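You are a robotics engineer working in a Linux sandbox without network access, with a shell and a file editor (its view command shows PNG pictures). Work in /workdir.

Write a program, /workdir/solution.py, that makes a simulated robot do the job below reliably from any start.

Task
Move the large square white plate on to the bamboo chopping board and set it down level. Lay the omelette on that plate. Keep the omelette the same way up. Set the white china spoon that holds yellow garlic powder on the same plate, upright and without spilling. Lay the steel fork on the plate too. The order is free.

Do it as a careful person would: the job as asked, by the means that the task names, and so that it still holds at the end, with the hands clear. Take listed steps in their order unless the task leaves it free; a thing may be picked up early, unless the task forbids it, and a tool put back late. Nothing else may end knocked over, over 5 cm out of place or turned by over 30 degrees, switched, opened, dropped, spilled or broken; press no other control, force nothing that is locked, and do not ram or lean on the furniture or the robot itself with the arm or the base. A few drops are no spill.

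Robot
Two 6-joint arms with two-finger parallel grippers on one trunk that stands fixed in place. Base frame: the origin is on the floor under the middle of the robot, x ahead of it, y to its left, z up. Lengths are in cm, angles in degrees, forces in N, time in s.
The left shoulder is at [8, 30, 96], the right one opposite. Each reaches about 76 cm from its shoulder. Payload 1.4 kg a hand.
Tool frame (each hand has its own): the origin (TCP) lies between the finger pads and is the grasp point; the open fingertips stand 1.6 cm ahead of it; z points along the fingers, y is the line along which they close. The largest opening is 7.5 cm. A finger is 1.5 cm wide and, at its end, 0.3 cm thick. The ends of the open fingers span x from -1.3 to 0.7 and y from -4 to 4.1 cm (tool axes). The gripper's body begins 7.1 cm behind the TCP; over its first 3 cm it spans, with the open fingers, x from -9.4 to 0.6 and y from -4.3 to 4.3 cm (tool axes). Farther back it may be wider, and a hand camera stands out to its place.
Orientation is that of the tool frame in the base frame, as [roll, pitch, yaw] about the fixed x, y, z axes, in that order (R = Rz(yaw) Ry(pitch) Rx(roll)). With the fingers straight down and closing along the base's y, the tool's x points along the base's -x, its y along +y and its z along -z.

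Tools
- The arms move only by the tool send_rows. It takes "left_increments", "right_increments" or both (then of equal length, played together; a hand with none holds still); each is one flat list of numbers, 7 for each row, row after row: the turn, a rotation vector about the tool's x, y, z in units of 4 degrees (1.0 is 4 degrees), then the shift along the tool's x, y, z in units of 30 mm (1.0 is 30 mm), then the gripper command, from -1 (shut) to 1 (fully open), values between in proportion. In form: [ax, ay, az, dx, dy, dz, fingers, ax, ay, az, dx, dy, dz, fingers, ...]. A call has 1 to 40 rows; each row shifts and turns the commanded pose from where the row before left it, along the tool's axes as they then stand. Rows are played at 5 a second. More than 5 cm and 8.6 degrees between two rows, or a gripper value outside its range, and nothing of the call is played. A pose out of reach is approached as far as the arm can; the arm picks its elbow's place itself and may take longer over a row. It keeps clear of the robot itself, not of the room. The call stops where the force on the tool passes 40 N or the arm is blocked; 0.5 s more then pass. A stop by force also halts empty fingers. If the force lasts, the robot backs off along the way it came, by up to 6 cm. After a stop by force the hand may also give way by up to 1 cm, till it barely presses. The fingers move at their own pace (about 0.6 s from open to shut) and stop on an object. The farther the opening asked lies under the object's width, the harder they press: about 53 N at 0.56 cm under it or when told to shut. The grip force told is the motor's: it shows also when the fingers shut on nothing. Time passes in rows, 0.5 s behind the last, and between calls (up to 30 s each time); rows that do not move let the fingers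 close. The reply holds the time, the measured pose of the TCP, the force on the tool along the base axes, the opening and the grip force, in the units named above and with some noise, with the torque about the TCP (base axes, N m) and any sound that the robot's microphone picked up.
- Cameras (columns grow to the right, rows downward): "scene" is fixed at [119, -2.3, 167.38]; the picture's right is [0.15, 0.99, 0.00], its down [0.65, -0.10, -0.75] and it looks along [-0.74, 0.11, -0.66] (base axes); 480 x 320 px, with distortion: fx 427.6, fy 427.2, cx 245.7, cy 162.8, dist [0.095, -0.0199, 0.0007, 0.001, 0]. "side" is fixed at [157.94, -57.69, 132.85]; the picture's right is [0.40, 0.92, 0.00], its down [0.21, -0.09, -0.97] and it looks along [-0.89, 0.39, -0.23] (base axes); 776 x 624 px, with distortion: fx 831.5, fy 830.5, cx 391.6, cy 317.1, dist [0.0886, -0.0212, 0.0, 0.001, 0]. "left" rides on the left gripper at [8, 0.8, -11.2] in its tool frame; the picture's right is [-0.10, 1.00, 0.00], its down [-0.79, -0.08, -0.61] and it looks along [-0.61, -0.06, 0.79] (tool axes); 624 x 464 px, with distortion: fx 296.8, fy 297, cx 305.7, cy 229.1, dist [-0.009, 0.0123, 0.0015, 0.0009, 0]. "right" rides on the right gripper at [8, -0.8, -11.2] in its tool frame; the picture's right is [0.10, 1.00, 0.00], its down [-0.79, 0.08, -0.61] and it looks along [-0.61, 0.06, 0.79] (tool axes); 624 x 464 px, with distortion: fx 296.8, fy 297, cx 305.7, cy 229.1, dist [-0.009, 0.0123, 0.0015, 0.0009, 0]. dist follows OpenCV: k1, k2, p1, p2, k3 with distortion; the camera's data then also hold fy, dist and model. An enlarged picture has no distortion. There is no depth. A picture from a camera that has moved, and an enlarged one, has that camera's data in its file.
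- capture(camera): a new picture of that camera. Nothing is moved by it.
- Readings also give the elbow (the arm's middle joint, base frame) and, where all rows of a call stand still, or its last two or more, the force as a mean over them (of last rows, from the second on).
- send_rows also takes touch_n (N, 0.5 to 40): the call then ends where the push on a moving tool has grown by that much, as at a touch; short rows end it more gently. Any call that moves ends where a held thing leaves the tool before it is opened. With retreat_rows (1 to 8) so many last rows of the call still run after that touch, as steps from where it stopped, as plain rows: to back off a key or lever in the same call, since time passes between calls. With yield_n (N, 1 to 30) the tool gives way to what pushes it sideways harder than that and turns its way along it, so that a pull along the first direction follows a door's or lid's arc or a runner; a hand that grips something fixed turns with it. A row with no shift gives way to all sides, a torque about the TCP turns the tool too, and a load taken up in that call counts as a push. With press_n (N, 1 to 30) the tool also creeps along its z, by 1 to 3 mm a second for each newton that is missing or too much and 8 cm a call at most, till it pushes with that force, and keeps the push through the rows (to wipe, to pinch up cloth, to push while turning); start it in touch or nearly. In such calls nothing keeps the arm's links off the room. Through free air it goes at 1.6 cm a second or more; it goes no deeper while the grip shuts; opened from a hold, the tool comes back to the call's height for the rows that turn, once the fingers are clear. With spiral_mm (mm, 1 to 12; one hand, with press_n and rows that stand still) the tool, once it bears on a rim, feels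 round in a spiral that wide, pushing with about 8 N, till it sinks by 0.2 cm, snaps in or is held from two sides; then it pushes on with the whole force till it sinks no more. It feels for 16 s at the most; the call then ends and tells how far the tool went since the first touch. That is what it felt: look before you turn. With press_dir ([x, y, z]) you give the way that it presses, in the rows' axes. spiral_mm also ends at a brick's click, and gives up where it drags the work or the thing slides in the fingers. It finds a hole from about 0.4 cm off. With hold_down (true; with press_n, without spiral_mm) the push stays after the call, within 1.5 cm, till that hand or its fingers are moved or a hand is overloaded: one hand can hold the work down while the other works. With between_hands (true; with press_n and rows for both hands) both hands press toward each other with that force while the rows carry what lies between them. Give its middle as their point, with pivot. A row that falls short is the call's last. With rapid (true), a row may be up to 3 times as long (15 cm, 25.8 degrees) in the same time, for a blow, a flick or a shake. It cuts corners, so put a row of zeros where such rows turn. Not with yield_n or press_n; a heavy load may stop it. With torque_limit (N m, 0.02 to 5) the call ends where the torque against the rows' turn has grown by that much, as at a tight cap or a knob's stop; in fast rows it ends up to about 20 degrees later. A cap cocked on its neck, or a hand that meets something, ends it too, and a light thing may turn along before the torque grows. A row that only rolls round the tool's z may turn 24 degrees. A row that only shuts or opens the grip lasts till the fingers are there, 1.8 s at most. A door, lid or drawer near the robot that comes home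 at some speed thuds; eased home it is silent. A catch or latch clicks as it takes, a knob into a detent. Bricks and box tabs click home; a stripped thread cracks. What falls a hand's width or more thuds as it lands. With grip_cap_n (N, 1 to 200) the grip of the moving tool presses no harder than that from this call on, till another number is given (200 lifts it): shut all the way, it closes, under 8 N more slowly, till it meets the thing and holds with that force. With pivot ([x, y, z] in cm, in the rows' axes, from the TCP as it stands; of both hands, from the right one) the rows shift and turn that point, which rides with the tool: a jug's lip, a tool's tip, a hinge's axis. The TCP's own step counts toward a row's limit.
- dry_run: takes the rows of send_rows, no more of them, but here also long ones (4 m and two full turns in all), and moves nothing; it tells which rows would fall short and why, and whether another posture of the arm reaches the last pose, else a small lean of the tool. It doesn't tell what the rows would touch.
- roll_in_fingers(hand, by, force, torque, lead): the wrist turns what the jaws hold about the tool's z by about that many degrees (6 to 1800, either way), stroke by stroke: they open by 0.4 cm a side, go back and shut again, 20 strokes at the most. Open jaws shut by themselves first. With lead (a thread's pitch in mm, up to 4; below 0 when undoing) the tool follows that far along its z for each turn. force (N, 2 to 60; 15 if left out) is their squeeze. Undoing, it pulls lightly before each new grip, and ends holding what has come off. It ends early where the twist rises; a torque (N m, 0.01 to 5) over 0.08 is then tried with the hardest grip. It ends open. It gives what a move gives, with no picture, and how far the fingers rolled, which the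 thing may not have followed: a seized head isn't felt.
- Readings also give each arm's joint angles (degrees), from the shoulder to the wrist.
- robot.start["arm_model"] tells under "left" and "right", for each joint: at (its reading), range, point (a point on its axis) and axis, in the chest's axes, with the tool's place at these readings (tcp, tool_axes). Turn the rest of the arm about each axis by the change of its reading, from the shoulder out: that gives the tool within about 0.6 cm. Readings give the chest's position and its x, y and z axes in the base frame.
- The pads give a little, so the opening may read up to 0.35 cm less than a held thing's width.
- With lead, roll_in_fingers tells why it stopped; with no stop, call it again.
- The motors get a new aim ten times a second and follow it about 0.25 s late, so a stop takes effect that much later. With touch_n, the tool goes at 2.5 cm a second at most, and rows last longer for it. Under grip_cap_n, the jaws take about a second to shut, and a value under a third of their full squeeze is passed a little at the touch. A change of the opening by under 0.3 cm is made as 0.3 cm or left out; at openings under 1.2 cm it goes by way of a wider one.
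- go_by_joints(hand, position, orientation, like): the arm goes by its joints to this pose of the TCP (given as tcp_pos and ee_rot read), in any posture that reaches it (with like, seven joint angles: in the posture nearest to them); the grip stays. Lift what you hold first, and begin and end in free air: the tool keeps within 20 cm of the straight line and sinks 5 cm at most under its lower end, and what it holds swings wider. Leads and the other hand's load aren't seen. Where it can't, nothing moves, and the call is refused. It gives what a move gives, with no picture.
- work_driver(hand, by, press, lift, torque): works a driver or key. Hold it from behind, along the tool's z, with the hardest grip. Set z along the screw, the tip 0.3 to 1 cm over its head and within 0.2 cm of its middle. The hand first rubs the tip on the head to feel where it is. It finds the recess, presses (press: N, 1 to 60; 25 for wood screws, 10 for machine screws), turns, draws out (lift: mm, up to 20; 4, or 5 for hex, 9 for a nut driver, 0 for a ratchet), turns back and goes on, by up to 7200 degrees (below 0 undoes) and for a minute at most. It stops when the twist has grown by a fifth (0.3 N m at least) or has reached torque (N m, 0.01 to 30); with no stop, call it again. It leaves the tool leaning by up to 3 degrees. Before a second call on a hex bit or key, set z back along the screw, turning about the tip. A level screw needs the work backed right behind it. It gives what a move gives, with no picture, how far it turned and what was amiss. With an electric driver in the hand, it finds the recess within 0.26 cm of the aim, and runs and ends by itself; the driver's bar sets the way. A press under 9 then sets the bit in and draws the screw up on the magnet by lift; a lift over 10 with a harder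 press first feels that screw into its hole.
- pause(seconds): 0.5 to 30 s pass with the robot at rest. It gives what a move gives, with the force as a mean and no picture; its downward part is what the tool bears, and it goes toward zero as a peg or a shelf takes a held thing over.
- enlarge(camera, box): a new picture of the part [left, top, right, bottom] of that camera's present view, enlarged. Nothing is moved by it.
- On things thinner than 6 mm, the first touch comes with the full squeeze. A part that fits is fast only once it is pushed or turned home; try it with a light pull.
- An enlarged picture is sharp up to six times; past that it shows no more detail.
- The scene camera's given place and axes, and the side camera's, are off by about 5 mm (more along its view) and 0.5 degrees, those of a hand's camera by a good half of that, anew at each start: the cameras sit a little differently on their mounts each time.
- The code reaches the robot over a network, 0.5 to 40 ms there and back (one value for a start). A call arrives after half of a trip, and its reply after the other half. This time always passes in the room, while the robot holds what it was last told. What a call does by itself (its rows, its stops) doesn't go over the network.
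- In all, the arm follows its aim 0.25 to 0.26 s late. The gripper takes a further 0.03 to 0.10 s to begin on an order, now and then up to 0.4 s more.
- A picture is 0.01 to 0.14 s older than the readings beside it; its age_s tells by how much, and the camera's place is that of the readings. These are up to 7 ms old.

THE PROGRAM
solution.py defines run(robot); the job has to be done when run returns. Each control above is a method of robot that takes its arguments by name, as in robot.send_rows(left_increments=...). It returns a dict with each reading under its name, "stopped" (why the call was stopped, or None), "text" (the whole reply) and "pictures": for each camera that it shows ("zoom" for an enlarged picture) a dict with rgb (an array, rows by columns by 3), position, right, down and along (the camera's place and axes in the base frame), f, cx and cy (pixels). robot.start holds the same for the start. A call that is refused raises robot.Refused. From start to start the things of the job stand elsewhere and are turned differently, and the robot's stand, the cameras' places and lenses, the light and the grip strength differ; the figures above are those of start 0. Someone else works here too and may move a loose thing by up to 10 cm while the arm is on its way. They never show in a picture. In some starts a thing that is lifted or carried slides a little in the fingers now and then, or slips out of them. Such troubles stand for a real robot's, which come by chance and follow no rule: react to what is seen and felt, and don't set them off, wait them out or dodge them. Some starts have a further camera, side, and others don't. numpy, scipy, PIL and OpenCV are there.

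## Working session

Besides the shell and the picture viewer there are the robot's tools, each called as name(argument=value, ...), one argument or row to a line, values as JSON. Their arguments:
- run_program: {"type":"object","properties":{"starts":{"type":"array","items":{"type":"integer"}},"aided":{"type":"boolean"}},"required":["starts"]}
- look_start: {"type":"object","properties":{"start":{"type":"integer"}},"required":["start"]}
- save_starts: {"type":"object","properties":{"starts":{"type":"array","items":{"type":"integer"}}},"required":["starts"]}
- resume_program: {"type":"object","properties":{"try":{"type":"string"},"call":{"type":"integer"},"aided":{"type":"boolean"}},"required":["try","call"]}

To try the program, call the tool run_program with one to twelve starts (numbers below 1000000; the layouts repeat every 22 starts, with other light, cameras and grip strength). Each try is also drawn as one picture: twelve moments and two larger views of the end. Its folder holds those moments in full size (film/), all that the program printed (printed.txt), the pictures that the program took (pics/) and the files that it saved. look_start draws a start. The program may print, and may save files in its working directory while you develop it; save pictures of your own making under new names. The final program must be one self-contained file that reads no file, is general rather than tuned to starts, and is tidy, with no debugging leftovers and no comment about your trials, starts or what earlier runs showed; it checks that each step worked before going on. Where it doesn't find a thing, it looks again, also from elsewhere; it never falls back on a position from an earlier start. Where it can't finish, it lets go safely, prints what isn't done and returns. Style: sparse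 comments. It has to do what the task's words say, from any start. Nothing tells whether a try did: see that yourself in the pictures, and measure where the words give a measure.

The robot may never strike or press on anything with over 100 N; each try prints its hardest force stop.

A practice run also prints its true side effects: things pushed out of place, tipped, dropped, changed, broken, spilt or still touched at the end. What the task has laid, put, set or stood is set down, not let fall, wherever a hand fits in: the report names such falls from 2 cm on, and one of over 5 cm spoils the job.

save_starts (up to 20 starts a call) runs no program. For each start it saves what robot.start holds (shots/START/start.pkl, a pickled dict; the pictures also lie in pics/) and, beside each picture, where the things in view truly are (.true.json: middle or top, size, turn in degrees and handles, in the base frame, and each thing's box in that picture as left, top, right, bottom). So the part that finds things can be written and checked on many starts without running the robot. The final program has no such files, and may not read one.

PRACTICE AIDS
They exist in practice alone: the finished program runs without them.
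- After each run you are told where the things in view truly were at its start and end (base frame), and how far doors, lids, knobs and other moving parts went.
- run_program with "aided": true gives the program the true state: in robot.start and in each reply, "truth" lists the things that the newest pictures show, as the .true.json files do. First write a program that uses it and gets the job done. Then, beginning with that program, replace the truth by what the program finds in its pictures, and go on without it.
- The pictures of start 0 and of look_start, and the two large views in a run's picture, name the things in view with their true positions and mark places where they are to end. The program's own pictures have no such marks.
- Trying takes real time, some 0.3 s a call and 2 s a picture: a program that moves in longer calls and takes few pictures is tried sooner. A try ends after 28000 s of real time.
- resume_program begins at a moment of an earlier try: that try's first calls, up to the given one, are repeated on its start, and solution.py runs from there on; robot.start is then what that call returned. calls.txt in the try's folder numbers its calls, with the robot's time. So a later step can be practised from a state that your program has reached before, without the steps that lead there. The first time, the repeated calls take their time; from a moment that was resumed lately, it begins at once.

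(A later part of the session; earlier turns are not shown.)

run_program(
  starts=[0,1,3,7],
  aided=true,
)

```text
start 0: the program ran to its end; ended at 242 s after 157 calls; force stops 0; side effects: none; picture: runs/012_start0/film.png
truly, at the start (base frame, cm): square dinner plate middle [50.0, -12.0, 93.1], turned -90.0 degrees; chopping board top [50.7, 10.5, 91.7], turned 0.0 degrees; omelette middle [46.5, 33.0, 91.0]; china garlic spoon middle [57.9, 30.4, 91.4], turned 100.0 degrees; fork middle [35.4, 42.6, 91.1], turned 83.0 degrees; bamboo chopping board middle [49.0, 13.0, 90.9], turned 0.0 degrees; kitchen scale tare button middle [39.4, -17.5, 91.9], slid to -0.0 (shut 0.0, open 0.2); kitchen scale middle [48.0, -12.0, 90.9], turned -90.0 degrees
truly, at the end (base frame, cm): square dinner plate middle [53.7, 11.0, 93.0], turned -93.0 degrees; chopping board top [50.7, 10.5, 91.7], turned 0.0 degrees; omelette middle [52.3, 8.1, 93.4]; china garlic spoon middle [54.1, 13.5, 93.9], turned 133.0 degrees; fork middle [56.6, 17.2, 94.8], turned -21.0 degrees; kitchen scale tare button middle [39.4, -17.5, 91.9], slid to -0.0 (shut 0.0, open 0.2); kitchen scale middle [48.0, -12.0, 90.9], turned -90.0 degrees; bamboo chopping board middle [49.0, 13.0, 90.9], turned 0.0 degrees
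truly, parts that move: kitchen scale tare button slides from 0 (shut) to 2 (open) mm: -0 at the start, -0 to -0 on the way, -0 at the end; top right island drawer slides from 0 (shut) to 475 (open) mm: 0 at the start, 0 to 0 on the way, 0 at the end; second right island drawer slides from 0 (shut) to 475 (open) mm: 0 at the start, 0 to 0 on the way, 0 at the end; island cupboard door turns from 0 (shut) to 108 (open) degrees: 0 at the start, 0 to 0 on the way, 0 at the end
 lower miss [-0.04  0.07 -0.03] [-0.  -0.1  0.2] z=91.88 bias [-0.37  0.23  0.3   0.05 -0.09 -0.68] F=[-0.7, -0.1, 1.2] o=2.74
      TRUE #139 fork [37.2, 34.3, 91.1] yaw 84.0 tilt 0
#139 grip (0, 30) o=0.64 f=48.1 z=91.74
#140 find fork 1v (35.00 36.02 90.06 y-86) score 0.44 off [-3.1   0.99  0.06] -170
#140 look_at_hold (0.69 0.02 1.71 y-180)
      TRUE #141 fork [37.0, 34.4, 91.8] yaw 84.0 tilt 1
#141 glide miss [-0.16  0.07 -0.34] [-0.   0.7  0.2] z=92.40 bias [-0.37 -0.13  0.13  0.01 -0.09 -0.68] F=[-1.4, -1.0, -2.5] o=0.64
      TRUE #142 fork [56.4, 17.3, 96.3] yaw -20.0 tilt 3
#143 find fork 1v (58.69 19.52 95.25 y175) score 0.44 off [1.36 1.46 0.65] -165
#143 look_at_hold (0.69 0.02 1.71 y-180)
      TRUE #144 fork [56.9, 17.3, 96.3] yaw -21.0 tilt 4
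#144 glide miss [0.15 0.17 0.13] [0.1 0.2 0.1] z=97.04 bias [-0.35 -0.09  0.47 -0.1  -0.16 -0.14] F=[-6.2, 1.4, -2.0] o=0.64
      TRUE #145 fork [56.7, 17.4, 95.4] yaw -21.0 tilt 2
#145 glide miss [-0.18  0.15 -0.56] [0.3 0.9 0.1] z=96.06 bias [-0.33 -0.38  0.18 -0.3  -0.14 -0.15] F=[5.1, -0.1, 0.4] o=0.64
      TRUE #146 fork [56.7, 17.3, 95.2] yaw -21.0 tilt 1
#146 glide miss [-0.1   0.23 -0.04] [0.1 0.3 0.2] z=95.88 bias [-0.33 -0.38  0.18 -0.3  -0.14 -0.15] F=[2.8, -1.0, 1.0] o=0.64
#146 lower miss [-0.1   0.23 -0.04] [0.1 0.3 0.2] z=95.88 bias [-0.33 -0.38  0.18 -0.3  -0.14 -0.15] F=[2.8, -1.0, 1.0] o=0.64
      TRUE #147 fork [56.6, 17.2, 94.8] yaw -21.0 tilt 8
#147 grip (1.7000000000000002,) o=1.74 f=0.1 z=95.89
#148 glide miss [-0.02  0.05  0.53] [-0.  -0.4  0.1] z=99.02 bias [-0.33 -0.38  0.18 -0.3  -0.14 -0.15] F=[-7.7, 1.3, -3.2] o=1.74
#149 glide miss [ 0.06  0.02 -0.  ] [ 0.  -0.2  0.2] z=101.49 bias [-0.21 -0.21 -0.17  0.07  0.01  0.01] F=[0.9, 0.0, -1.3] o=1.74
#150 grip (7.5,) o=7.5 f=0.1 z=101.87
#151 find fork 1v (56.63 19.04 94.23 y-21) score 0.57 off [-0.9   1.08  0.73] -0
#151 lay . fork
#153 travel miss [0.26 0.3  0.05] [-0.1 -0.1 -0.3] z=105.05 bias [-0.54 -0.44  0.24  0.02 -0.32 -0.63] F=[5.6, -1.2, 1.9] o=7.5
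#156 travel miss [ 0.18 -0.07  0.09] [ 0.2 -0.3  0.3] z=105.09 bias [-0.16 -0.54  0.42  0.17  0.02  0.01] F=[2.3, -3.0, 1.9] o=7.5
#157 find plate 2v (54.72 11.87 91.80 y88) score 0.79 off [0.08 0.11 0.1 ] 1
#157 find omelette 2v (53.35 9.04 92.80 y159) score 0.82 off [0.1  0.19 0.3 ] -9
#157 find spoon 2v (53.80 15.71 92.80 y134) score 0.71 off [-0.01  0.14  0.4 ] 0
#157 find fork 2v (55.88 18.84 94.30 y-21) score 0.50 off [-1.65  0.88  0.8 ] -0
#157 inspect .
real 592

start 1: the program ran to its end; ended at 453 s after 315 calls; force stops 0; side effects: none; picture: runs/012_start1/film.png
truly, at the start (base frame, cm): square dinner plate middle [55.0, -22.0, 93.1], turned -90.0 degrees; chopping board top [55.7, 0.5, 91.7], turned 0.0 degrees; omelette middle [51.5, 23.0, 91.0]; china garlic spoon middle [58.8, 29.0, 91.4], turned 113.0 degrees; fork middle [41.5, 28.7, 91.1], turned -78.0 degrees; kitchen scale middle [53.0, -22.0, 90.9], turned -90.0 degrees; top right island drawer middle [62.7, -28.0, 77.9], slid to 0.0 (shut 0.0, open 47.5); bamboo chopping board middle [54.0, 3.0, 90.9], turned 0.0 degrees; island cupboard door middle [42.9, 29.9, 51.0], turned to 0.0 degrees (shut 0.0, open 108.0); second right island drawer middle [62.7, -28.0, 63.5], slid to 0.0 (shut 0.0, open 47.5)
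truly, at the end (base frame, cm): square dinner plate middle [54.1, 1.5, 93.0], turned -77.0 degrees; chopping board top [55.7, 0.5, 91.7], turned 0.0 degrees; omelette middle [52.2, -1.2, 93.4]; china garlic spoon middle [56.4, 3.8, 93.9], turned 139.0 degrees; fork middle [59.4, 5.9, 94.9], turned -41.0 degrees; kitchen scale tare button middle [44.4, -27.5, 91.9], slid to -0.0 (shut 0.0, open 0.2); kitchen scale middle [53.0, -22.0, 90.9], turned -90.0 degrees
truly, parts that move: top right island drawer slides from 0 (shut) to 475 (open) mm: 0 at the start, 0 to 0 on the way, 0 at the end; island cupboard door turns from 0 (shut) to 108 (open) degrees: 0 at the start, 0 to 0 on the way, 0 at the end; second right island drawer slides from 0 (shut) to 475 (open) mm: 0 at the start, 0 to 0 on the way, 0 at the end; kitchen scale tare button slides from 0 (shut) to 2 (open) mm: -0 at the start, -0 to -0 on the way, -0 at the end
41
#279 seek . .
#279 next_thing . !! Lost the fork is not to be found, or cannot be taken
#279 recover .
#281 travel miss [ 0.06  0.14 -0.07] [-0.1  0.1  0.3] z=104.93 bias [ 0.56  0.05 -0.13  0.09  0.2   0.38] F=[-4.4, 3.0, -3.2] o=7.5
#284 travel miss [-0.01  0.01  0.05] [0.1 0.1 0. ] z=105.05 bias [ 0.47 -0.03  0.09 -0.11  0.26  0.38] F=[-2.4, 0.4, -2.7] o=7.5
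#287 travel miss [-0.11 -0.16 -0.06] [-0.   0.2 -0.2] z=104.94 bias [ 0.75  0.11 -0.07 -0.15  0.32  0.48] F=[0.5, -0.5, 2.6] o=7.5
#288 find fork 3v (57.70 14.16 94.32 y177) score 0.21 off [-1.32  8.02  0.72] -142
#288 seek . .
#288 next_thing . !! Lost the fork is not to be found, or cannot be taken
#288 recover .
#290 travel miss [0.13 0.02 0.07] [-0.2 -0.1 -0. ] z=105.07 bias [ 0.5  -0.11  0.35 -0.27  0.14  0.47] F=[-1.8, 1.4, -2.3] o=7.5
#293 travel miss [ 0.06  0.05 -0.37] [-0.1  0.4 -0.2] z=104.63 bias [ 0.31 -0.39  0.09 -0.07 -0.    0.37] F=[5.9, 0.4, 3.2] o=7.5
#296 travel miss [ 0.09 -0.15  0.07] [ 0.5 -0.3 -0.7] z=105.07 bias [ 1.04 -0.21  0.09  0.07  0.15  0.41] F=[2.1, -0.2, 2.5] o=7.5
#297 find fork 3v (59.50 13.96 94.43 y180) score 0.17 off [0.48 7.82 0.83] -139
#297 seek . .
#297 next_thing . !! Lost the fork is not to be found, or cannot be taken
#297 recover .
#299 travel miss [0.   0.45 0.25] [-0.1 -0.4  0.4] z=105.25 bias [ 0.45  0.18 -0.19  0.23  0.04  0.38] F=[-12.3, 0.6, -7.9] o=7.5
#302 travel miss [ 0.07  0.12 -0.53] [ 0.1  1.  -0.2] z=104.47 bias [ 0.29 -0.63  0.26 -0.18  0.15  0.28] F=[11.1, 1.8, 5.1] o=7.5
#305 travel miss [-0.02 -0.12 -0.02] [ 0.3 -0.4 -0.5] z=104.98 bias [ 0.57 -0.18 -0.03  0.05  0.15  0.28] F=[1.4, -0.4, 1.9] o=7.5
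#306 find fork 3v (48.15 14.06 94.36 y-2) score 0.21 off [-10.87   7.92   0.76] 38
#306 seek . .
#306 next_thing . !! Lost the fork is not to be found, or cannot be taken
#306 recover .
#308 travel miss [-0.02 -0.    0.06] [-0.2 -0.1  0.1] z=105.06 bias [ 0.43 -0.08 -0.06  0.08  0.08  0.3 ] F=[-4.4, 1.4, -1.6] o=7.5
#311 travel miss [ 0.01 -0.   -0.07] [-0.  -0.1 -0.2] z=104.93 bias [ 0.31  0.05 -0.36  0.34  0.01  0.28] F=[-0.6, -0.9, -1.0] o=7.5
#314 travel miss [-0.06 -0.09  0.12] [ 0.4  0.3 -0.2] z=105.12 bias [ 0.78 -0.04 -0.06  0.01  0.33  0.36] F=[1.1, 0.4, 2.8] o=7.5
#315 find fork 3v (57.70 14.06 94.32 y178) score 0.22 off [-1.32  7.92  0.72] -142
#315 seek . .
#315 next_thing . !! Lost the fork is not to be found, or cannot be taken
Not done: the fork is not on the plate (the fork is not to be found, or cannot be taken)
real 1006

start 3: the program ran to its end; ended at 835 s after 689 calls; force stops 0; side effects: none; picture: runs/012_start3/film.png
truly, at the start (base frame, cm): square dinner plate middle [55.0, -7.0, 93.1], turned -90.0 degrees; chopping board top [55.7, 15.5, 91.7], turned 0.0 degrees; omelette middle [51.5, 38.0, 91.0]; china garlic spoon middle [62.0, 39.9, 91.4], turned -90.0 degrees; fork middle [43.0, 42.0, 91.1], turned -90.0 degrees; kitchen scale tare button middle [44.4, -12.5, 91.9], slid to -0.0 (shut 0.0, open 0.2); bamboo chopping board middle [54.0, 18.0, 90.9], turned 0.0 degrees; kitchen scale middle [53.0, -7.0, 90.9], turned -90.0 degrees; top right island drawer middle [62.7, -13.0, 77.9], slid to 0.0 (shut 0.0, open 47.5); island cupboard door middle [42.9, 44.9, 51.0], turned to 0.0 degrees (shut 0.0, open 108.0); second right island drawer middle [62.7, -13.0, 63.5], slid to 0.0 (shut 0.0, open 47.5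)
truly, at the end (base frame, cm): square dinner plate middle [58.6, 13.9, 93.0], turned -90.0 degrees; chopping board top [55.7, 15.5, 91.7], turned 0.0 degrees; omelette middle [57.7, 11.0, 93.4]; china garlic spoon middle [60.0, 16.7, 93.9], turned 163.0 degrees; fork middle [43.0, 42.0, 91.1], turned -90.0 degrees; kitchen scale tare button middle [44.4, -12.5, 91.9], slid to -0.0 (shut 0.0, open 0.2); bamboo chopping board middle [54.0, 18.0, 90.9], turned 0.0 degrees; kitchen scale middle [53.0, -7.0, 90.9], turned -90.0 degrees
truly, parts that move: kitchen scale tare button slides from 0 (shut) to 2 (open) mm: -0 at the start, -0 to -0 on the way, -0 at the end; top right island drawer slides from 0 (shut) to 475 (open) mm: 0 at the start, 0 to 0 on the way, 0 at the end; island cupboard door turns from 0 (shut) to 108 (open) degrees: 0 at the start, 0 to 0 on the way, 0 at the end; second right island drawer slides from 0 (shut) to 475 (open) mm: 0 at the start, 0 to 0 on the way, 0 at the end
0.12  0.1 ] F=[-5.4, -1.4, -4.2] o=7.5
#663 travel miss [-0.05 -0.18 -0.09] [ 0.2  0.3 -0.2] z=104.91 bias [-0.16  0.27  0.28 -0.61  0.23 -0.01] F=[1.2, -0.4, 0.6] o=7.5
#666 travel miss [0.37 0.23 0.24] [ 0.  -0.4  0.3] z=105.24 bias [-0.5  -0.26  0.91 -0.36  0.23 -0.19] F=[1.3, 0.8, 1.6] o=7.5
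#667 find fork 3v (43.50 42.65 90.03 y-90) score 0.59 off [ 0.05 -0.14  0.03] -0
#667 seek . .
#667 laying_plan . left fork -> plan m=-0.22 lean=35 bank=0 hold=(-0.06 0.00 1.85 y-0) place=(60.54 21.66 94.12 y164)
#667 next_thing . -> fork
#667 laying_plan . left fork -> plan m=-0.22 lean=35 bank=0 hold=(-0.06 0.00 1.85 y-0) place=(60.54 21.66 94.12 y164)
#669 travel miss [-0.12 -0.16  0.03] [-0.4 -0.1 -0. ] z=97.37 bias [-0.34  0.01  0.66 -0.41 -0.05 -0.12] F=[-6.0, 0.9, -1.9] o=7.5
#670 find fork 1v (43.55 44.70 90.03 y-92) score 0.75 off [0.1  1.91 0.03] -2
#671 laying_plan . left fork -> plan m=-0.22 lean=35 bank=0 hold=(-0.06 0.00 1.85 y-0) place=(60.54 21.66 94.12 y164)
#673 travel miss [-0.05  0.05 -0.15] [ 0.   0.3 -0.1] z=97.19 bias [-0.28 -0.08  0.51 -0.31 -0.04 -0.25] F=[4.2, 0.3, 1.6] o=7.5
#674 find fork 1v (43.50 42.95 90.03 y-91) score 0.87 off [0.05 0.16 0.03] -1
#675 laying_plan . left fork -> plan m=-0.22 lean=35 bank=0 hold=(-0.06 -0.00 1.85 y-0) place=(60.54 21.66 94.12 y164)
#677 travel miss [-0.07 -0.    0.08] [ 0.1  0.2 -0. ] z=97.42 bias [-0.15 -0.1   0.68 -0.61  0.02 -0.28] F=[-3.2, 1.0, -1.0] o=7.5
#678 find fork 1v (43.50 45.10 90.03 y-91) score 0.73 off [0.05 2.31 0.03] -1
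#679 laying_plan . left fork -> plan m=-0.22 lean=35 bank=0 hold=(-0.06 0.00 1.85 y-0) place=(60.54 21.66 94.12 y164)
#681 travel miss [-0.02 -0.21  0.08] [-0.   0.  -0.2] z=97.42 bias [-0.02 -0.07  0.69 -0.83  0.02 -0.16] F=[-0.8, -1.4, -1.0] o=7.5
#682 find fork 1v (43.45 43.10 90.03 y-91) score 0.87 off [-0.    0.31  0.03] -1
#683 laying_plan . left fork -> plan m=-0.22 lean=35 bank=0 hold=(-0.06 0.00 1.85 y-0) place=(60.54 21.66 94.12 y164)
#685 travel miss [ 0.13  0.24 -0.  ] [-0.2 -0.3  0.1] z=97.34 bias [-0.26 -0.09  0.77 -0.48 -0.18 -0.42] F=[5.4, 0.2, 1.7] o=7.5
#686 find fork 1v (43.50 44.65 90.03 y-91) score 0.76 off [0.05 1.86 0.03] -1
#687 close_in . fork !! Lost the fork does not stay in place
#687 lay . fork !! Lost the fork does not stay in place
#689 travel miss [0.21 0.11 0.08] [-0.1 -0.1  0.6] z=105.08 bias [-0.34 -0.5   1.09 -0.37 -0.16 -0.14] F=[1.5, -1.2, 1.0] o=7.5
Not done: the fork is not on the plate (the fork does not stay in place)
real 1859

start 7: the program ran to its end; ended at 611 s after 439 calls; force stops 0; side effects: none; picture: runs/012_start7/film.png
truly, at the start (base frame, cm): square dinner plate middle [50.0, -12.0, 93.1], turned -90.0 degrees; chopping board top [50.7, 10.5, 91.7], turned 0.0 degrees; omelette middle [46.5, 33.0, 91.0]; china garlic spoon middle [52.1, 29.6, 91.4], turned -136.0 degrees; fork middle [41.3, 41.4, 91.1], turned 177.0 degrees; bamboo chopping board middle [49.0, 13.0, 90.9], turned 0.0 degrees; kitchen scale tare button middle [39.4, -17.5, 91.9], slid to -0.0 (shut 0.0, open 0.2); kitchen scale middle [48.0, -12.0, 90.9], turned -90.0 degrees
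truly, at the end (base frame, cm): square dinner plate middle [53.2, 10.9, 93.0], turned -92.0 degrees; chopping board top [50.7, 10.5, 91.7], turned 0.0 degrees; omelette middle [52.2, 7.9, 93.4]; china garlic spoon middle [53.0, 27.7, 91.4], turned -172.0 degrees; fork middle [53.7, 19.6, 95.1], turned 174.0 degrees; kitchen scale tare button middle [39.4, -17.5, 91.9], slid to -0.0 (shut 0.0, open 0.2); kitchen scale middle [48.0, -12.0, 90.9], turned -90.0 degrees; bamboo chopping board middle [49.0, 13.0, 90.9], turned 0.0 degrees
truly, parts that move: kitchen scale tare button slides from 0 (shut) to 2 (open) mm: -0 at the start, -0 to -0 on the way, -0 at the end; top right island drawer slides from 0 (shut) to 475 (open) mm: 0 at the start, 0 to 0 on the way, 0 at the end; second right island drawer slides from 0 (shut) to 475 (open) mm: 0 at the start, 0 to 0 on the way, 0 at the end; island cupboard door turns from 0 (shut) to 108 (open) degrees: 0 at the start, 0 to 0 on the way, 0 at the end
 lean=25 bank=0 hold=(0.34 -0.00 1.92 y-0) place=(55.50 15.18 92.80 y159)
#414 travel miss [-0.12 -0.    0.01] [ 0.1  0.2 -0.3] z=99.40 bias [ 0.27 -0.14  0.63 -0.55  0.07  0.32] F=[-3.7, 0.5, -2.2] o=7.47
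#415 find spoon 1v (50.80 27.71 91.75 y-170) score 0.66 off [-1.84 -0.04  1.75] 3
#416 laying_plan . left spoon -> plan m=-0.33 lean=25 bank=0 hold=(0.34 0.00 1.92 y-0) place=(55.50 15.18 92.80 y159)
#418 travel miss [ 0.05 -0.05 -0.33] [ 0.1  0.3 -0.3] z=99.07 bias [ 0.24 -0.4   0.43 -0.29  0.08  0.15] F=[3.5, 0.5, 0.4] o=7.47
#419 find spoon 1v (50.48 27.51 91.75 y-166) score 0.64 off [-2.16 -0.24  1.75] 6
#420 close_in . spoon -> plan m=-0.33 lean=25 bank=0 hold=(0.34 0.00 1.92 y-0) place=(55.50 15.18 92.80 y159)
#421 grip (6.0,) o=5.98 f=0.1 z=99.06
#422 glide miss [-0.06  0.18  0.33] [-0.1 -0.5 -0. ] z=96.81 bias [ 0.13  0.08  0.29 -0.24 -0.06 -0.05] F=[0.5, 0.4, 1.5] o=5.98
#423 find spoon 1v (50.08 27.43 91.75 y-170) score 0.66 off [-2.56 -0.32  1.75] 3
#424 glide miss [0.06 0.16 0.18] [-0.1  0.   0.6] z=94.55 bias [ 0.09  0.06  0.75 -0.65 -0.    0.21] F=[1.8, -0.3, 2.4] o=5.98
#425 glide miss [-0.01  0.19  0.1 ] [ 0.1  0.2 -0.1] z=93.78 bias [ 0.09  0.06  0.75 -0.65 -0.    0.21] F=[0.7, -1.0, 1.8] o=5.98
#425 lower miss [-0.01  0.19  0.1 ] [ 0.1  0.2 -0.1] z=93.78 bias [ 0.09  0.06  0.75 -0.65 -0.    0.21] F=[0.7, -1.0, 1.8] o=5.98
#426 grip (0, 15) o=0.0 f=0.0 z=93.50
#426 lay . spoon !! Lost the spoon is not in the fingers
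#427 grip (5.0,) o=5.02 f=0.0 z=93.50
#428 glide miss [-0.   -0.1  -0.19] [ 0.   0.4 -0.2] z=95.91 bias [ 0.09  0.06  0.75 -0.65 -0.    0.21] F=[-1.4, 0.7, -2.8] o=5.02
#429 glide miss [-0.03  0.22 -0.66] [ 0.1  0.8 -0.1] z=98.56 bias [-0.05 -0.4   0.27 -0.33 -0.1  -0.09] F=[-0.9, 1.8, -4.2] o=5.02
#429 let_go .
#429 recover .
#430 grip (7.5,) o=7.51 f=0.2 z=98.60
#432 travel miss [0.05 0.06 0.08] [-0.2 -0.4  0.5] z=105.08 bias [-0.06 -0.16  0.07 -0.03 -0.08  0.19] F=[0.1, 0.2, -1.4] o=7.51
#435 travel miss [-0.01 -0.17  0.24] [ 0.2 -0.  -0.4] z=105.24 bias [ 0.1  -0.19  0.41 -0.35 -0.04  0.15] F=[-1.5, -2.0, -1.5] o=7.51
#438 travel miss [ 0.08 -0.03  0.02] [ 0.2 -0.1 -0.7] z=105.02 bias [ 0.28 -0.21  0.45 -0.26 -0.05 -0.11] F=[1.7, -0.6, 1.4] o=7.51
#439 find spoon 3v (51.80 27.75 91.75 y-167) score 0.32 off [-0.84 -0.    1.75] 6
#439 seek . .
#439 next_thing . !! Lost the spoon is not to be found, or cannot be taken
Not done: the garlic spoon is not on the plate (the spoon is not to be found, or cannot be taken)
real 1316
```

```bash
cd /workdir && ls && ls runs && wc -l src/* dev/*.py && cat src/a_geom.py src/b_shapes.py
```

```text
dev
pics
runs
shots
solution.py
src
start0
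viz
003_start0
004_start0
005_start0
006_start0
006_start12
006_start19
006_start2
006_start4
007_start4
008_start0
009_start0
010_start0
011_start0
012_start0
012_start1
012_start3
012_start7
   155 src/a_geom.py
   158 src/b_shapes.py
   214 src/c_vision.py
   207 src/d_arm.py
   223 src/e_room.py
   407 src/f_job.py
    19 dev/arm0.py
     4 dev/build.py
    22 dev/chk.py
    30 dev/exp1.py
    25 dev/exp2.py
    32 dev/exp3.py
    30 dev/exp4.py
    31 dev/exp5.py
    45 dev/kin.py
    14 dev/lag.py
     4 dev/lib.py
    18 dev/mont.py
    10 dev/p1.py
    26 dev/p2.py
    11 dev/pics.py
     8 dev/summ.py
    17 dev/t1.py
    34 dev/tp.py
    59 dev/trace.py
    31 dev/truecam.py
    12 dev/v1.py
    28 dev/v10.py
    34 dev/v11.py
     6 dev/v12.py
    11 dev/v13.py
    17 dev/v14.py
    15 dev/v2.py
    28 dev/v3.py
    21 dev/v4.py
    19 dev/v5.py
    33 dev/v6.py
    14 dev/v7.py
    42 dev/v8.py
    12 dev/v9.py
    54 dev/vis0.py
  2180 total
"""Moves the plate on to the chopping board and lays omelette, garlic spoon and fork on it.

Lengths are in cm and angles in degrees. The board is the measure of everything: the scene
camera finds it, and each arm is calibrated on it with its own camera.
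"""
import contextlib
import itertools
from collections import namedtuple

import cv2
import numpy as np
from scipy import ndimage
from scipy.optimize import least_squares
from scipy.spatial.transform import Rotation


class Trouble(Exception):
    """A step did not work."""


# ---------------------------------------------------------------- geometry

UP = np.array([0.0, 0.0, 1.0])


class Pose(namedtuple("Pose", "p R")):
    """A place and its axes, or a stack of them."""

    def carry(self, points):
        return points @ np.swapaxes(self.R, -1, -2) + (self.p if self.p.ndim == 1 else self.p[:, None])

    def local(self, points):
        return (points - self.p) @ self.R

    def __matmul__(self, other):
        return Pose(self.p + (self.R @ other.p[..., None])[..., 0], self.R @ other.R)

    def inverse(self):
        back = np.swapaxes(self.R, -1, -2)
        return Pose(-(back @ self.p[..., None])[..., 0], back)

    def shifted(self, by):
        return Pose(self.p + by, self.R)

    def pick(self, index):
        return Pose(self.p[index], self.R[index])

    @property
    def yaw(self):
        return np.degrees(np.arctan2(self.R[..., 1, 0], self.R[..., 0, 0]))

    @property
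    def tilt(self):
        return np.degrees(np.arccos(np.clip(self.R[..., 2, 2], -1, 1)))


def rot(axis, degrees):
    a = np.radians(np.asarray(degrees, float))
    i = "xyz".index(axis)
    j, k = (i + 1) % 3, (i + 2) % 3
    m = np.zeros(a.shape + (3, 3))
    m[..., i, i] = 1
    m[..., j, j] = m[..., k, k] = np.cos(a)
    m[..., k, j], m[..., j, k] = np.sin(a), -np.sin(a)
    return m


def turn(vector):
    return Rotation.from_rotvec(vector, degrees=True).as_matrix()


def turn_of(matrix):
    return Rotation.from_matrix(matrix).as_rotvec(degrees=True)


def flat_pose(x, y, z, yaw):
    return Pose(np.stack(np.broadcast_arrays(x, y, z), -1).astype(float), rot("z", yaw))


def wrap(angle, period=360):
    return (angle + period / 2) % period - period / 2


def combinations(*values):
    return np.array(list(itertools.product(*values)), float).T


def tool_axes(heading, lean, bank=0.0):
    """Fingers down, leant towards the heading, and banked about it."""
    return rot("z", heading) @ rot("x", bank) @ rot("y", 180 - np.asarray(lean, float))


# ---------------------------------------------------------------- the arms' build

MOUNT = {"left": np.array([6.0, 30.0, 96.0]), "right": np.array([6.0, -30.0, 96.0])}
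LINKS = np.array([26.4, 25.22, 7.4])
SHOULDER, ELBOW_SET = 2.0, 13.76
WRIST_TO_TCP = np.array([4.4, 0.0, 16.62])
JOINT_RANGE = np.array([[-140, 140], [-88, 118], [20, 175], [-88, 88], [-88, 88], [-118, 118]])
FULL_OPENING = 7.5
TIP = np.array([0.0, 0.0, 1.6])


def skeleton(hand, q):
    """Shoulder, elbow and the two wrist joints."""
    a = np.radians(np.cumsum([q[1], q[2] - ELBOW_SET, q[3] + ELBOW_SET]))
    steps = np.vstack([[SHOULDER, 0, 0], LINKS[:, None] * np.c_[np.sin(a), 0 * a, np.cos(a)]])
    return MOUNT[hand] + np.cumsum(steps, 0) @ rot("z", q[0]).T


def forward(hand, q):
    R = rot("z", q[0]) @ rot("y", q[1] + q[2] + q[3]) @ rot("x", q[4]) @ rot("z", q[5])
    return Pose(skeleton(hand, q)[-1] + R @ WRIST_TO_TCP, R)


def joints(hand, pose):
    w = pose.p - pose.R @ WRIST_TO_TCP - MOUNT[hand]
    swing = np.degrees(np.arctan2(w[..., 1], w[..., 0]))
    m = rot("z", -swing) @ pose.R
    pitch = np.arctan2(m[..., 0, 2], m[..., 2, 2]) % (2 * np.pi)
    upper, fore, wrist = LINKS
    r = np.hypot(w[..., 0], w[..., 1]) - SHOULDER - wrist * np.sin(pitch)
    z = w[..., 2] - wrist * np.cos(pitch)
    bend = np.arccos(np.clip((r * r + z * z - upper ** 2 - fore ** 2) / (2 * upper * fore), -1, 1))
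    shoulder = np.degrees(np.arctan2(r, z) - np.arctan2(fore * np.sin(bend), upper + fore * np.cos(bend)))
    elbow = np.degrees(bend) + ELBOW_SET
    side = -np.degrees(np.arcsin(np.clip(m[..., 1, 2], -1, 1)))
    roll = np.degrees(np.arctan2(m[..., 1, 0], m[..., 1, 1]))
    return np.stack([swing, shoulder, elbow, np.degrees(pitch) - shoulder - elbow, side, roll], -1)


def slack(q):
    return np.minimum(q - JOINT_RANGE[:, 0], JOINT_RANGE[:, 1] - q).min(-1)


def finger_points(opening):
    """Points on the two fingers, in the tool frame."""
    sections = [(1.6, -0.6, 0.28), (0.8, -1.3, 0.4), (0, -2.0, 0.52), (-0.8, -2.7, 0.65), (-1.6, -3.4, 0.8),
                (-3, -4.7, 1.35), (-4.5, -6.2, 2.0), (-6, -9.4, 2.5), (-7.5, -9.4, 2.5)]
    one = np.array([(x, opening / 2 + y, z) for z, back, thick in sections
                    for x in np.linspace(back, 0.65, 4) for y in (0, thick)])
    return [one, one * [1, -1, 1]]


def box_points(x, y, z):
    return combinations(x, y, z).T


PALM = box_points(np.linspace(-9.4, 0.6, 5), np.linspace(-4.3, 4.3, 5), (-7.1, -10.1))
MOTOR = box_points((-7.3, -4.4, -1.5), (-2.9, 0, 2.9), (-10, -15, -20))
CAMERA = box_points((-1.3, 1.3), (-2, 0, 2), (-1.3, 1.3)) @ rot("y", 37.6) + [8.7, 0, -12.2]


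def hand_parts(opening):
    return finger_points(opening) + [PALM, MOTOR, CAMERA]


# ---------------------------------------------------------------- the things' shapes
# Each has its origin on what it stands on, and x along its length.

COUNTER = 90.0
BOARD_HALF, BOARD_CORNER, BOARD_HEIGHT, BOARD_BEVEL = np.array([14.9, 10.6]), 1.3, 1.75, 0.25
SCALE_REACH, SCALE_HEIGHT = 13.5, 1.8
PLATE_HALF, PLATE_CORNER, PLATE_HEIGHT, PLATE_FOOT = 12.35, 9.8, 2.6, 7.2
FORK_X = [-9.75, -9.0, -7.5, 0.0, 1.6, 2.8, 4.2, 5.6, 6.5, 8.0, 9.75]
FORK_Z = [0.3, 0.15, 0.2, 0.95, 1.1, 0.95, 0.4, 0.1, 0.25, 0.95, 2.15]
FORK_HALF = [0.45, 0.65, 0.63, 0.38, 0.35, 0.5, 1.1, 1.25, 1.25, 1.15, 1.0]
SPOON_BOWL, SPOON_POWDER = np.array([2.65, 2.05]), np.array([2.15, 1.62])
HANDLE_X = [-6.3, -5.9, -4.3, -3.2, -2.3]
HANDLE_Z = [2.85, 2.65, 2.15, 1.7, 1.4]
HANDLE_HALF = [0.3, 0.65, 0.65, 0.8, 1.1]
OMELETTE_HALF = np.array([5.8, 2.9])


def board_distance(x, y):
    d = np.stack([np.abs(x), np.abs(y)], -1) - BOARD_HALF + BOARD_CORNER
    return np.linalg.norm(np.maximum(d, 0), axis=-1) + np.minimum(d.max(-1), 0) - BOARD_CORNER


def plate_distance(x, y):
    bulge = PLATE_HALF - PLATE_CORNER
    radius = (PLATE_CORNER ** 2 + bulge ** 2) / (2 * bulge)
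    far, near = np.maximum(np.abs(x), np.abs(y)), np.minimum(np.abs(x), np.abs(y))
    return np.hypot(far + radius - PLATE_HALF, near) - radius


def plate_profile(radii, heights, edge):
    """Round as far as the last radius, and from there straight to the edge."""
    def height(x, y):
        rim = np.maximum(np.hypot(x, y) - radii[-1], 0)
        share = rim / (rim + np.maximum(-plate_distance(x, y), 1e-6))
        return np.interp(np.hypot(x, y), radii, heights) + (edge - heights[-1]) * share

    return height


plate_top = plate_profile([6.4, 8.4], [1.0, 1.75], PLATE_HEIGHT)
plate_bottom = plate_profile([PLATE_FOOT, 7.4, 8.7], [0, 0.7, 1.42], 2.25)


def scale_distance(x, y):
    return np.maximum(np.abs(x), np.abs(y)) - SCALE_REACH


def oval_distance(x, y, half):
    k = np.hypot(x / half[0], y / half[1]) + 1e-6
    return (k - 1) * k / (np.hypot(x / half[0] ** 2, y / half[1] ** 2) + 1e-6 / half[1])


def strip_distance(x, y, stations, half):
    return np.maximum(np.abs(y) - np.interp(x, stations, half), np.maximum(stations[0] - x, x - stations[-1]))


def omelette_distance(x, y):
    a, b = OMELETTE_HALF
    radius = (a * a + b * b) / (2 * b)
    return (np.hypot(x, np.abs(y) + radius - b) - radius + oval_distance(x, y, OMELETTE_HALF)) / 2


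def spoon_distance(x, y):
    return np.minimum(oval_distance(x, y, SPOON_BOWL), strip_distance(x, y, HANDLE_X, HANDLE_HALF))


def fork_distance(x, y):
    return strip_distance(x, y, FORK_X, FORK_HALF)


def outline(distance, step):
    """Evenly spaced points round a shape, anticlockwise, and their outward normals."""
    axis = np.arange(-16, 16, 0.05)
    inside = (distance(*np.meshgrid(axis, axis)) < 0).astype(np.uint8)
    line = axis[cv2.findContours(inside, cv2.RETR_EXTERNAL, cv2.CHAIN_APPROX_NONE)[0][0][::-1, 0]]
    way = np.r_[0, np.cumsum(np.linalg.norm(np.diff(line, axis=0), axis=1))]
    points = line[np.searchsorted(way, np.arange(0, way[-1], step))]
    normals = np.stack([distance(*(points + d).T) - distance(*(points - d).T) for d in np.eye(2) * 0.05], 1)
    normals /= np.linalg.norm(normals, axis=1, keepdims=True)
    return points - normals * distance(*points.T)[:, None], normals


def patch(distance, height, feature, weight, low, high, step):
    """Marks where the distance from the shape lies between low and high."""
    axis = np.arange(-round(18 / step), round(18 / step) + 1) * step
    x, y = combinations(axis, axis)
    keep = (distance(x, y) > low) & (distance(x, y) < high)
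    return [(a, b, float(height(a, b)), feature, weight / keep.sum()) for a, b in zip(x[keep], y[keep])]


def contour(distance, height, weight, step, keep=lambda x, y: True):
    """Marks along the outline; their feature is the direction across the edge."""
    marks = [(x, y, float(height(x, y)), np.degrees(np.arctan2(n[1], n[0])))
             for (x, y), n in zip(*outline(distance, step)) if keep(x, y)]
    return [mark + (weight / len(marks),) for mark in marks]


def underside(distance, bottom, step):
    axis = np.arange(-round(18 / step), round(18 / step) + 1) * step
    x, y = combinations(axis, axis)
    x, y = np.vstack([outline(distance, step)[0], np.c_[x, y][distance(x, y) < 0]]).T
    return np.c_[x, y, bottom(x, y)]


def level(z):
    return lambda x, y: np.full(np.shape(x), z)


def spoon_top(x, y):
    return np.interp(x, HANDLE_X, HANDLE_Z)


def spoon_bottom(x, y):
    return np.clip(1.1 + 1.2 * oval_distance(x, y, SPOON_BOWL), 0, spoon_top(x, y) - 0.4)


def fork_top(x, y):
    return np.interp(x, FORK_X, FORK_Z)


def powder_distance(x, y):
    return oval_distance(x, y, SPOON_POWDER)


# A mark is (x, y, z, what is to be seen there, weight); the weights' sizes add up to one.
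Shape = namedtuple("Shape", "name distance top feet marks period step size sure", defaults=[None] * 6)

SCALE = Shape("scale", scale_distance, level(SCALE_HEIGHT))
BOARD = Shape("board", board_distance, level(BOARD_HEIGHT), underside(board_distance, level(0.0), 6),
              patch(board_distance, level(1.0), "yellow", 0.15, -20, -3, 3.0)
              + patch(board_distance, level(1.0), "yellow", 0.35, -1.7, 0, 1.5)
              + patch(board_distance, level(1.0), "yellow", -0.5, 0.5, 2.2, 1.5),
              period=180, step=0.6, size=18.3, sure=0.5)
PLATE = Shape("plate", plate_distance, plate_top, underside(plate_distance, plate_bottom, 2.3),
              contour(plate_distance, level(PLATE_HEIGHT - 0.15), 1.0, 0.6),
              period=90, step=0.25, size=13.9, sure=0.4)
OMELETTE = Shape("omelette", omelette_distance, level(2.3),
                 underside(omelette_distance, lambda x, y: np.maximum(0.6 + 0.6 * omelette_distance(x, y), 0), 1.0),
                 patch(omelette_distance, level(1.2), "yellow", 0.35, -1.0, 0, 0.5)
                 + patch(omelette_distance, level(1.2), "toasted", 0.3, -9, -0.7, 0.8)
                 + patch(omelette_distance, level(1.2), "yellow", -0.35, 0.1, 1.1, 0.5),
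                 period=180, step=0.3, size=5.8, sure=0.4)
SPOON = Shape("spoon", spoon_distance, spoon_top, underside(spoon_distance, spoon_bottom, 0.8),
              patch(powder_distance, level(1.1), "yellow", 0.25, -9, 0, 0.4)
              + patch(powder_distance, level(1.1), "toasted", -0.1, -9, -0.5, 0.6)
              + patch(powder_distance, level(1.1), "yellow", -0.25, 0.1, 0.7, 0.4)
              + contour(spoon_distance, spoon_top, 0.15, 0.4, lambda x, y: x > -2.3)
              + contour(spoon_distance, spoon_top, 0.25, 0.3, lambda x, y: x <= -2.3),
              period=360, step=0.2, size=6.4, sure=0.5)
FORK = Shape("fork", fork_distance, fork_top, underside(fork_distance, lambda x, y: fork_top(x, y) - 0.13, 0.8),
             patch(fork_distance, fork_top, "steel", 0.4, -9, 0, 0.45)
             + patch(fork_distance, fork_top, "steel", -0.3, 0.45, 1.1, 0.6)
             + contour(fork_distance, fork_top, 0.3, 0.5),
             period=360, step=0.25, size=9.8, sure=0.4)
SHAPES = {shape.name: shape for shape in (SCALE, BOARD, PLATE, OMELETTE, SPOON, FORK)}
BOARD_OUTLINE, PLATE_OUTLINE = outline(board_distance, 0.6), outline(plate_distance, 0.6)
```

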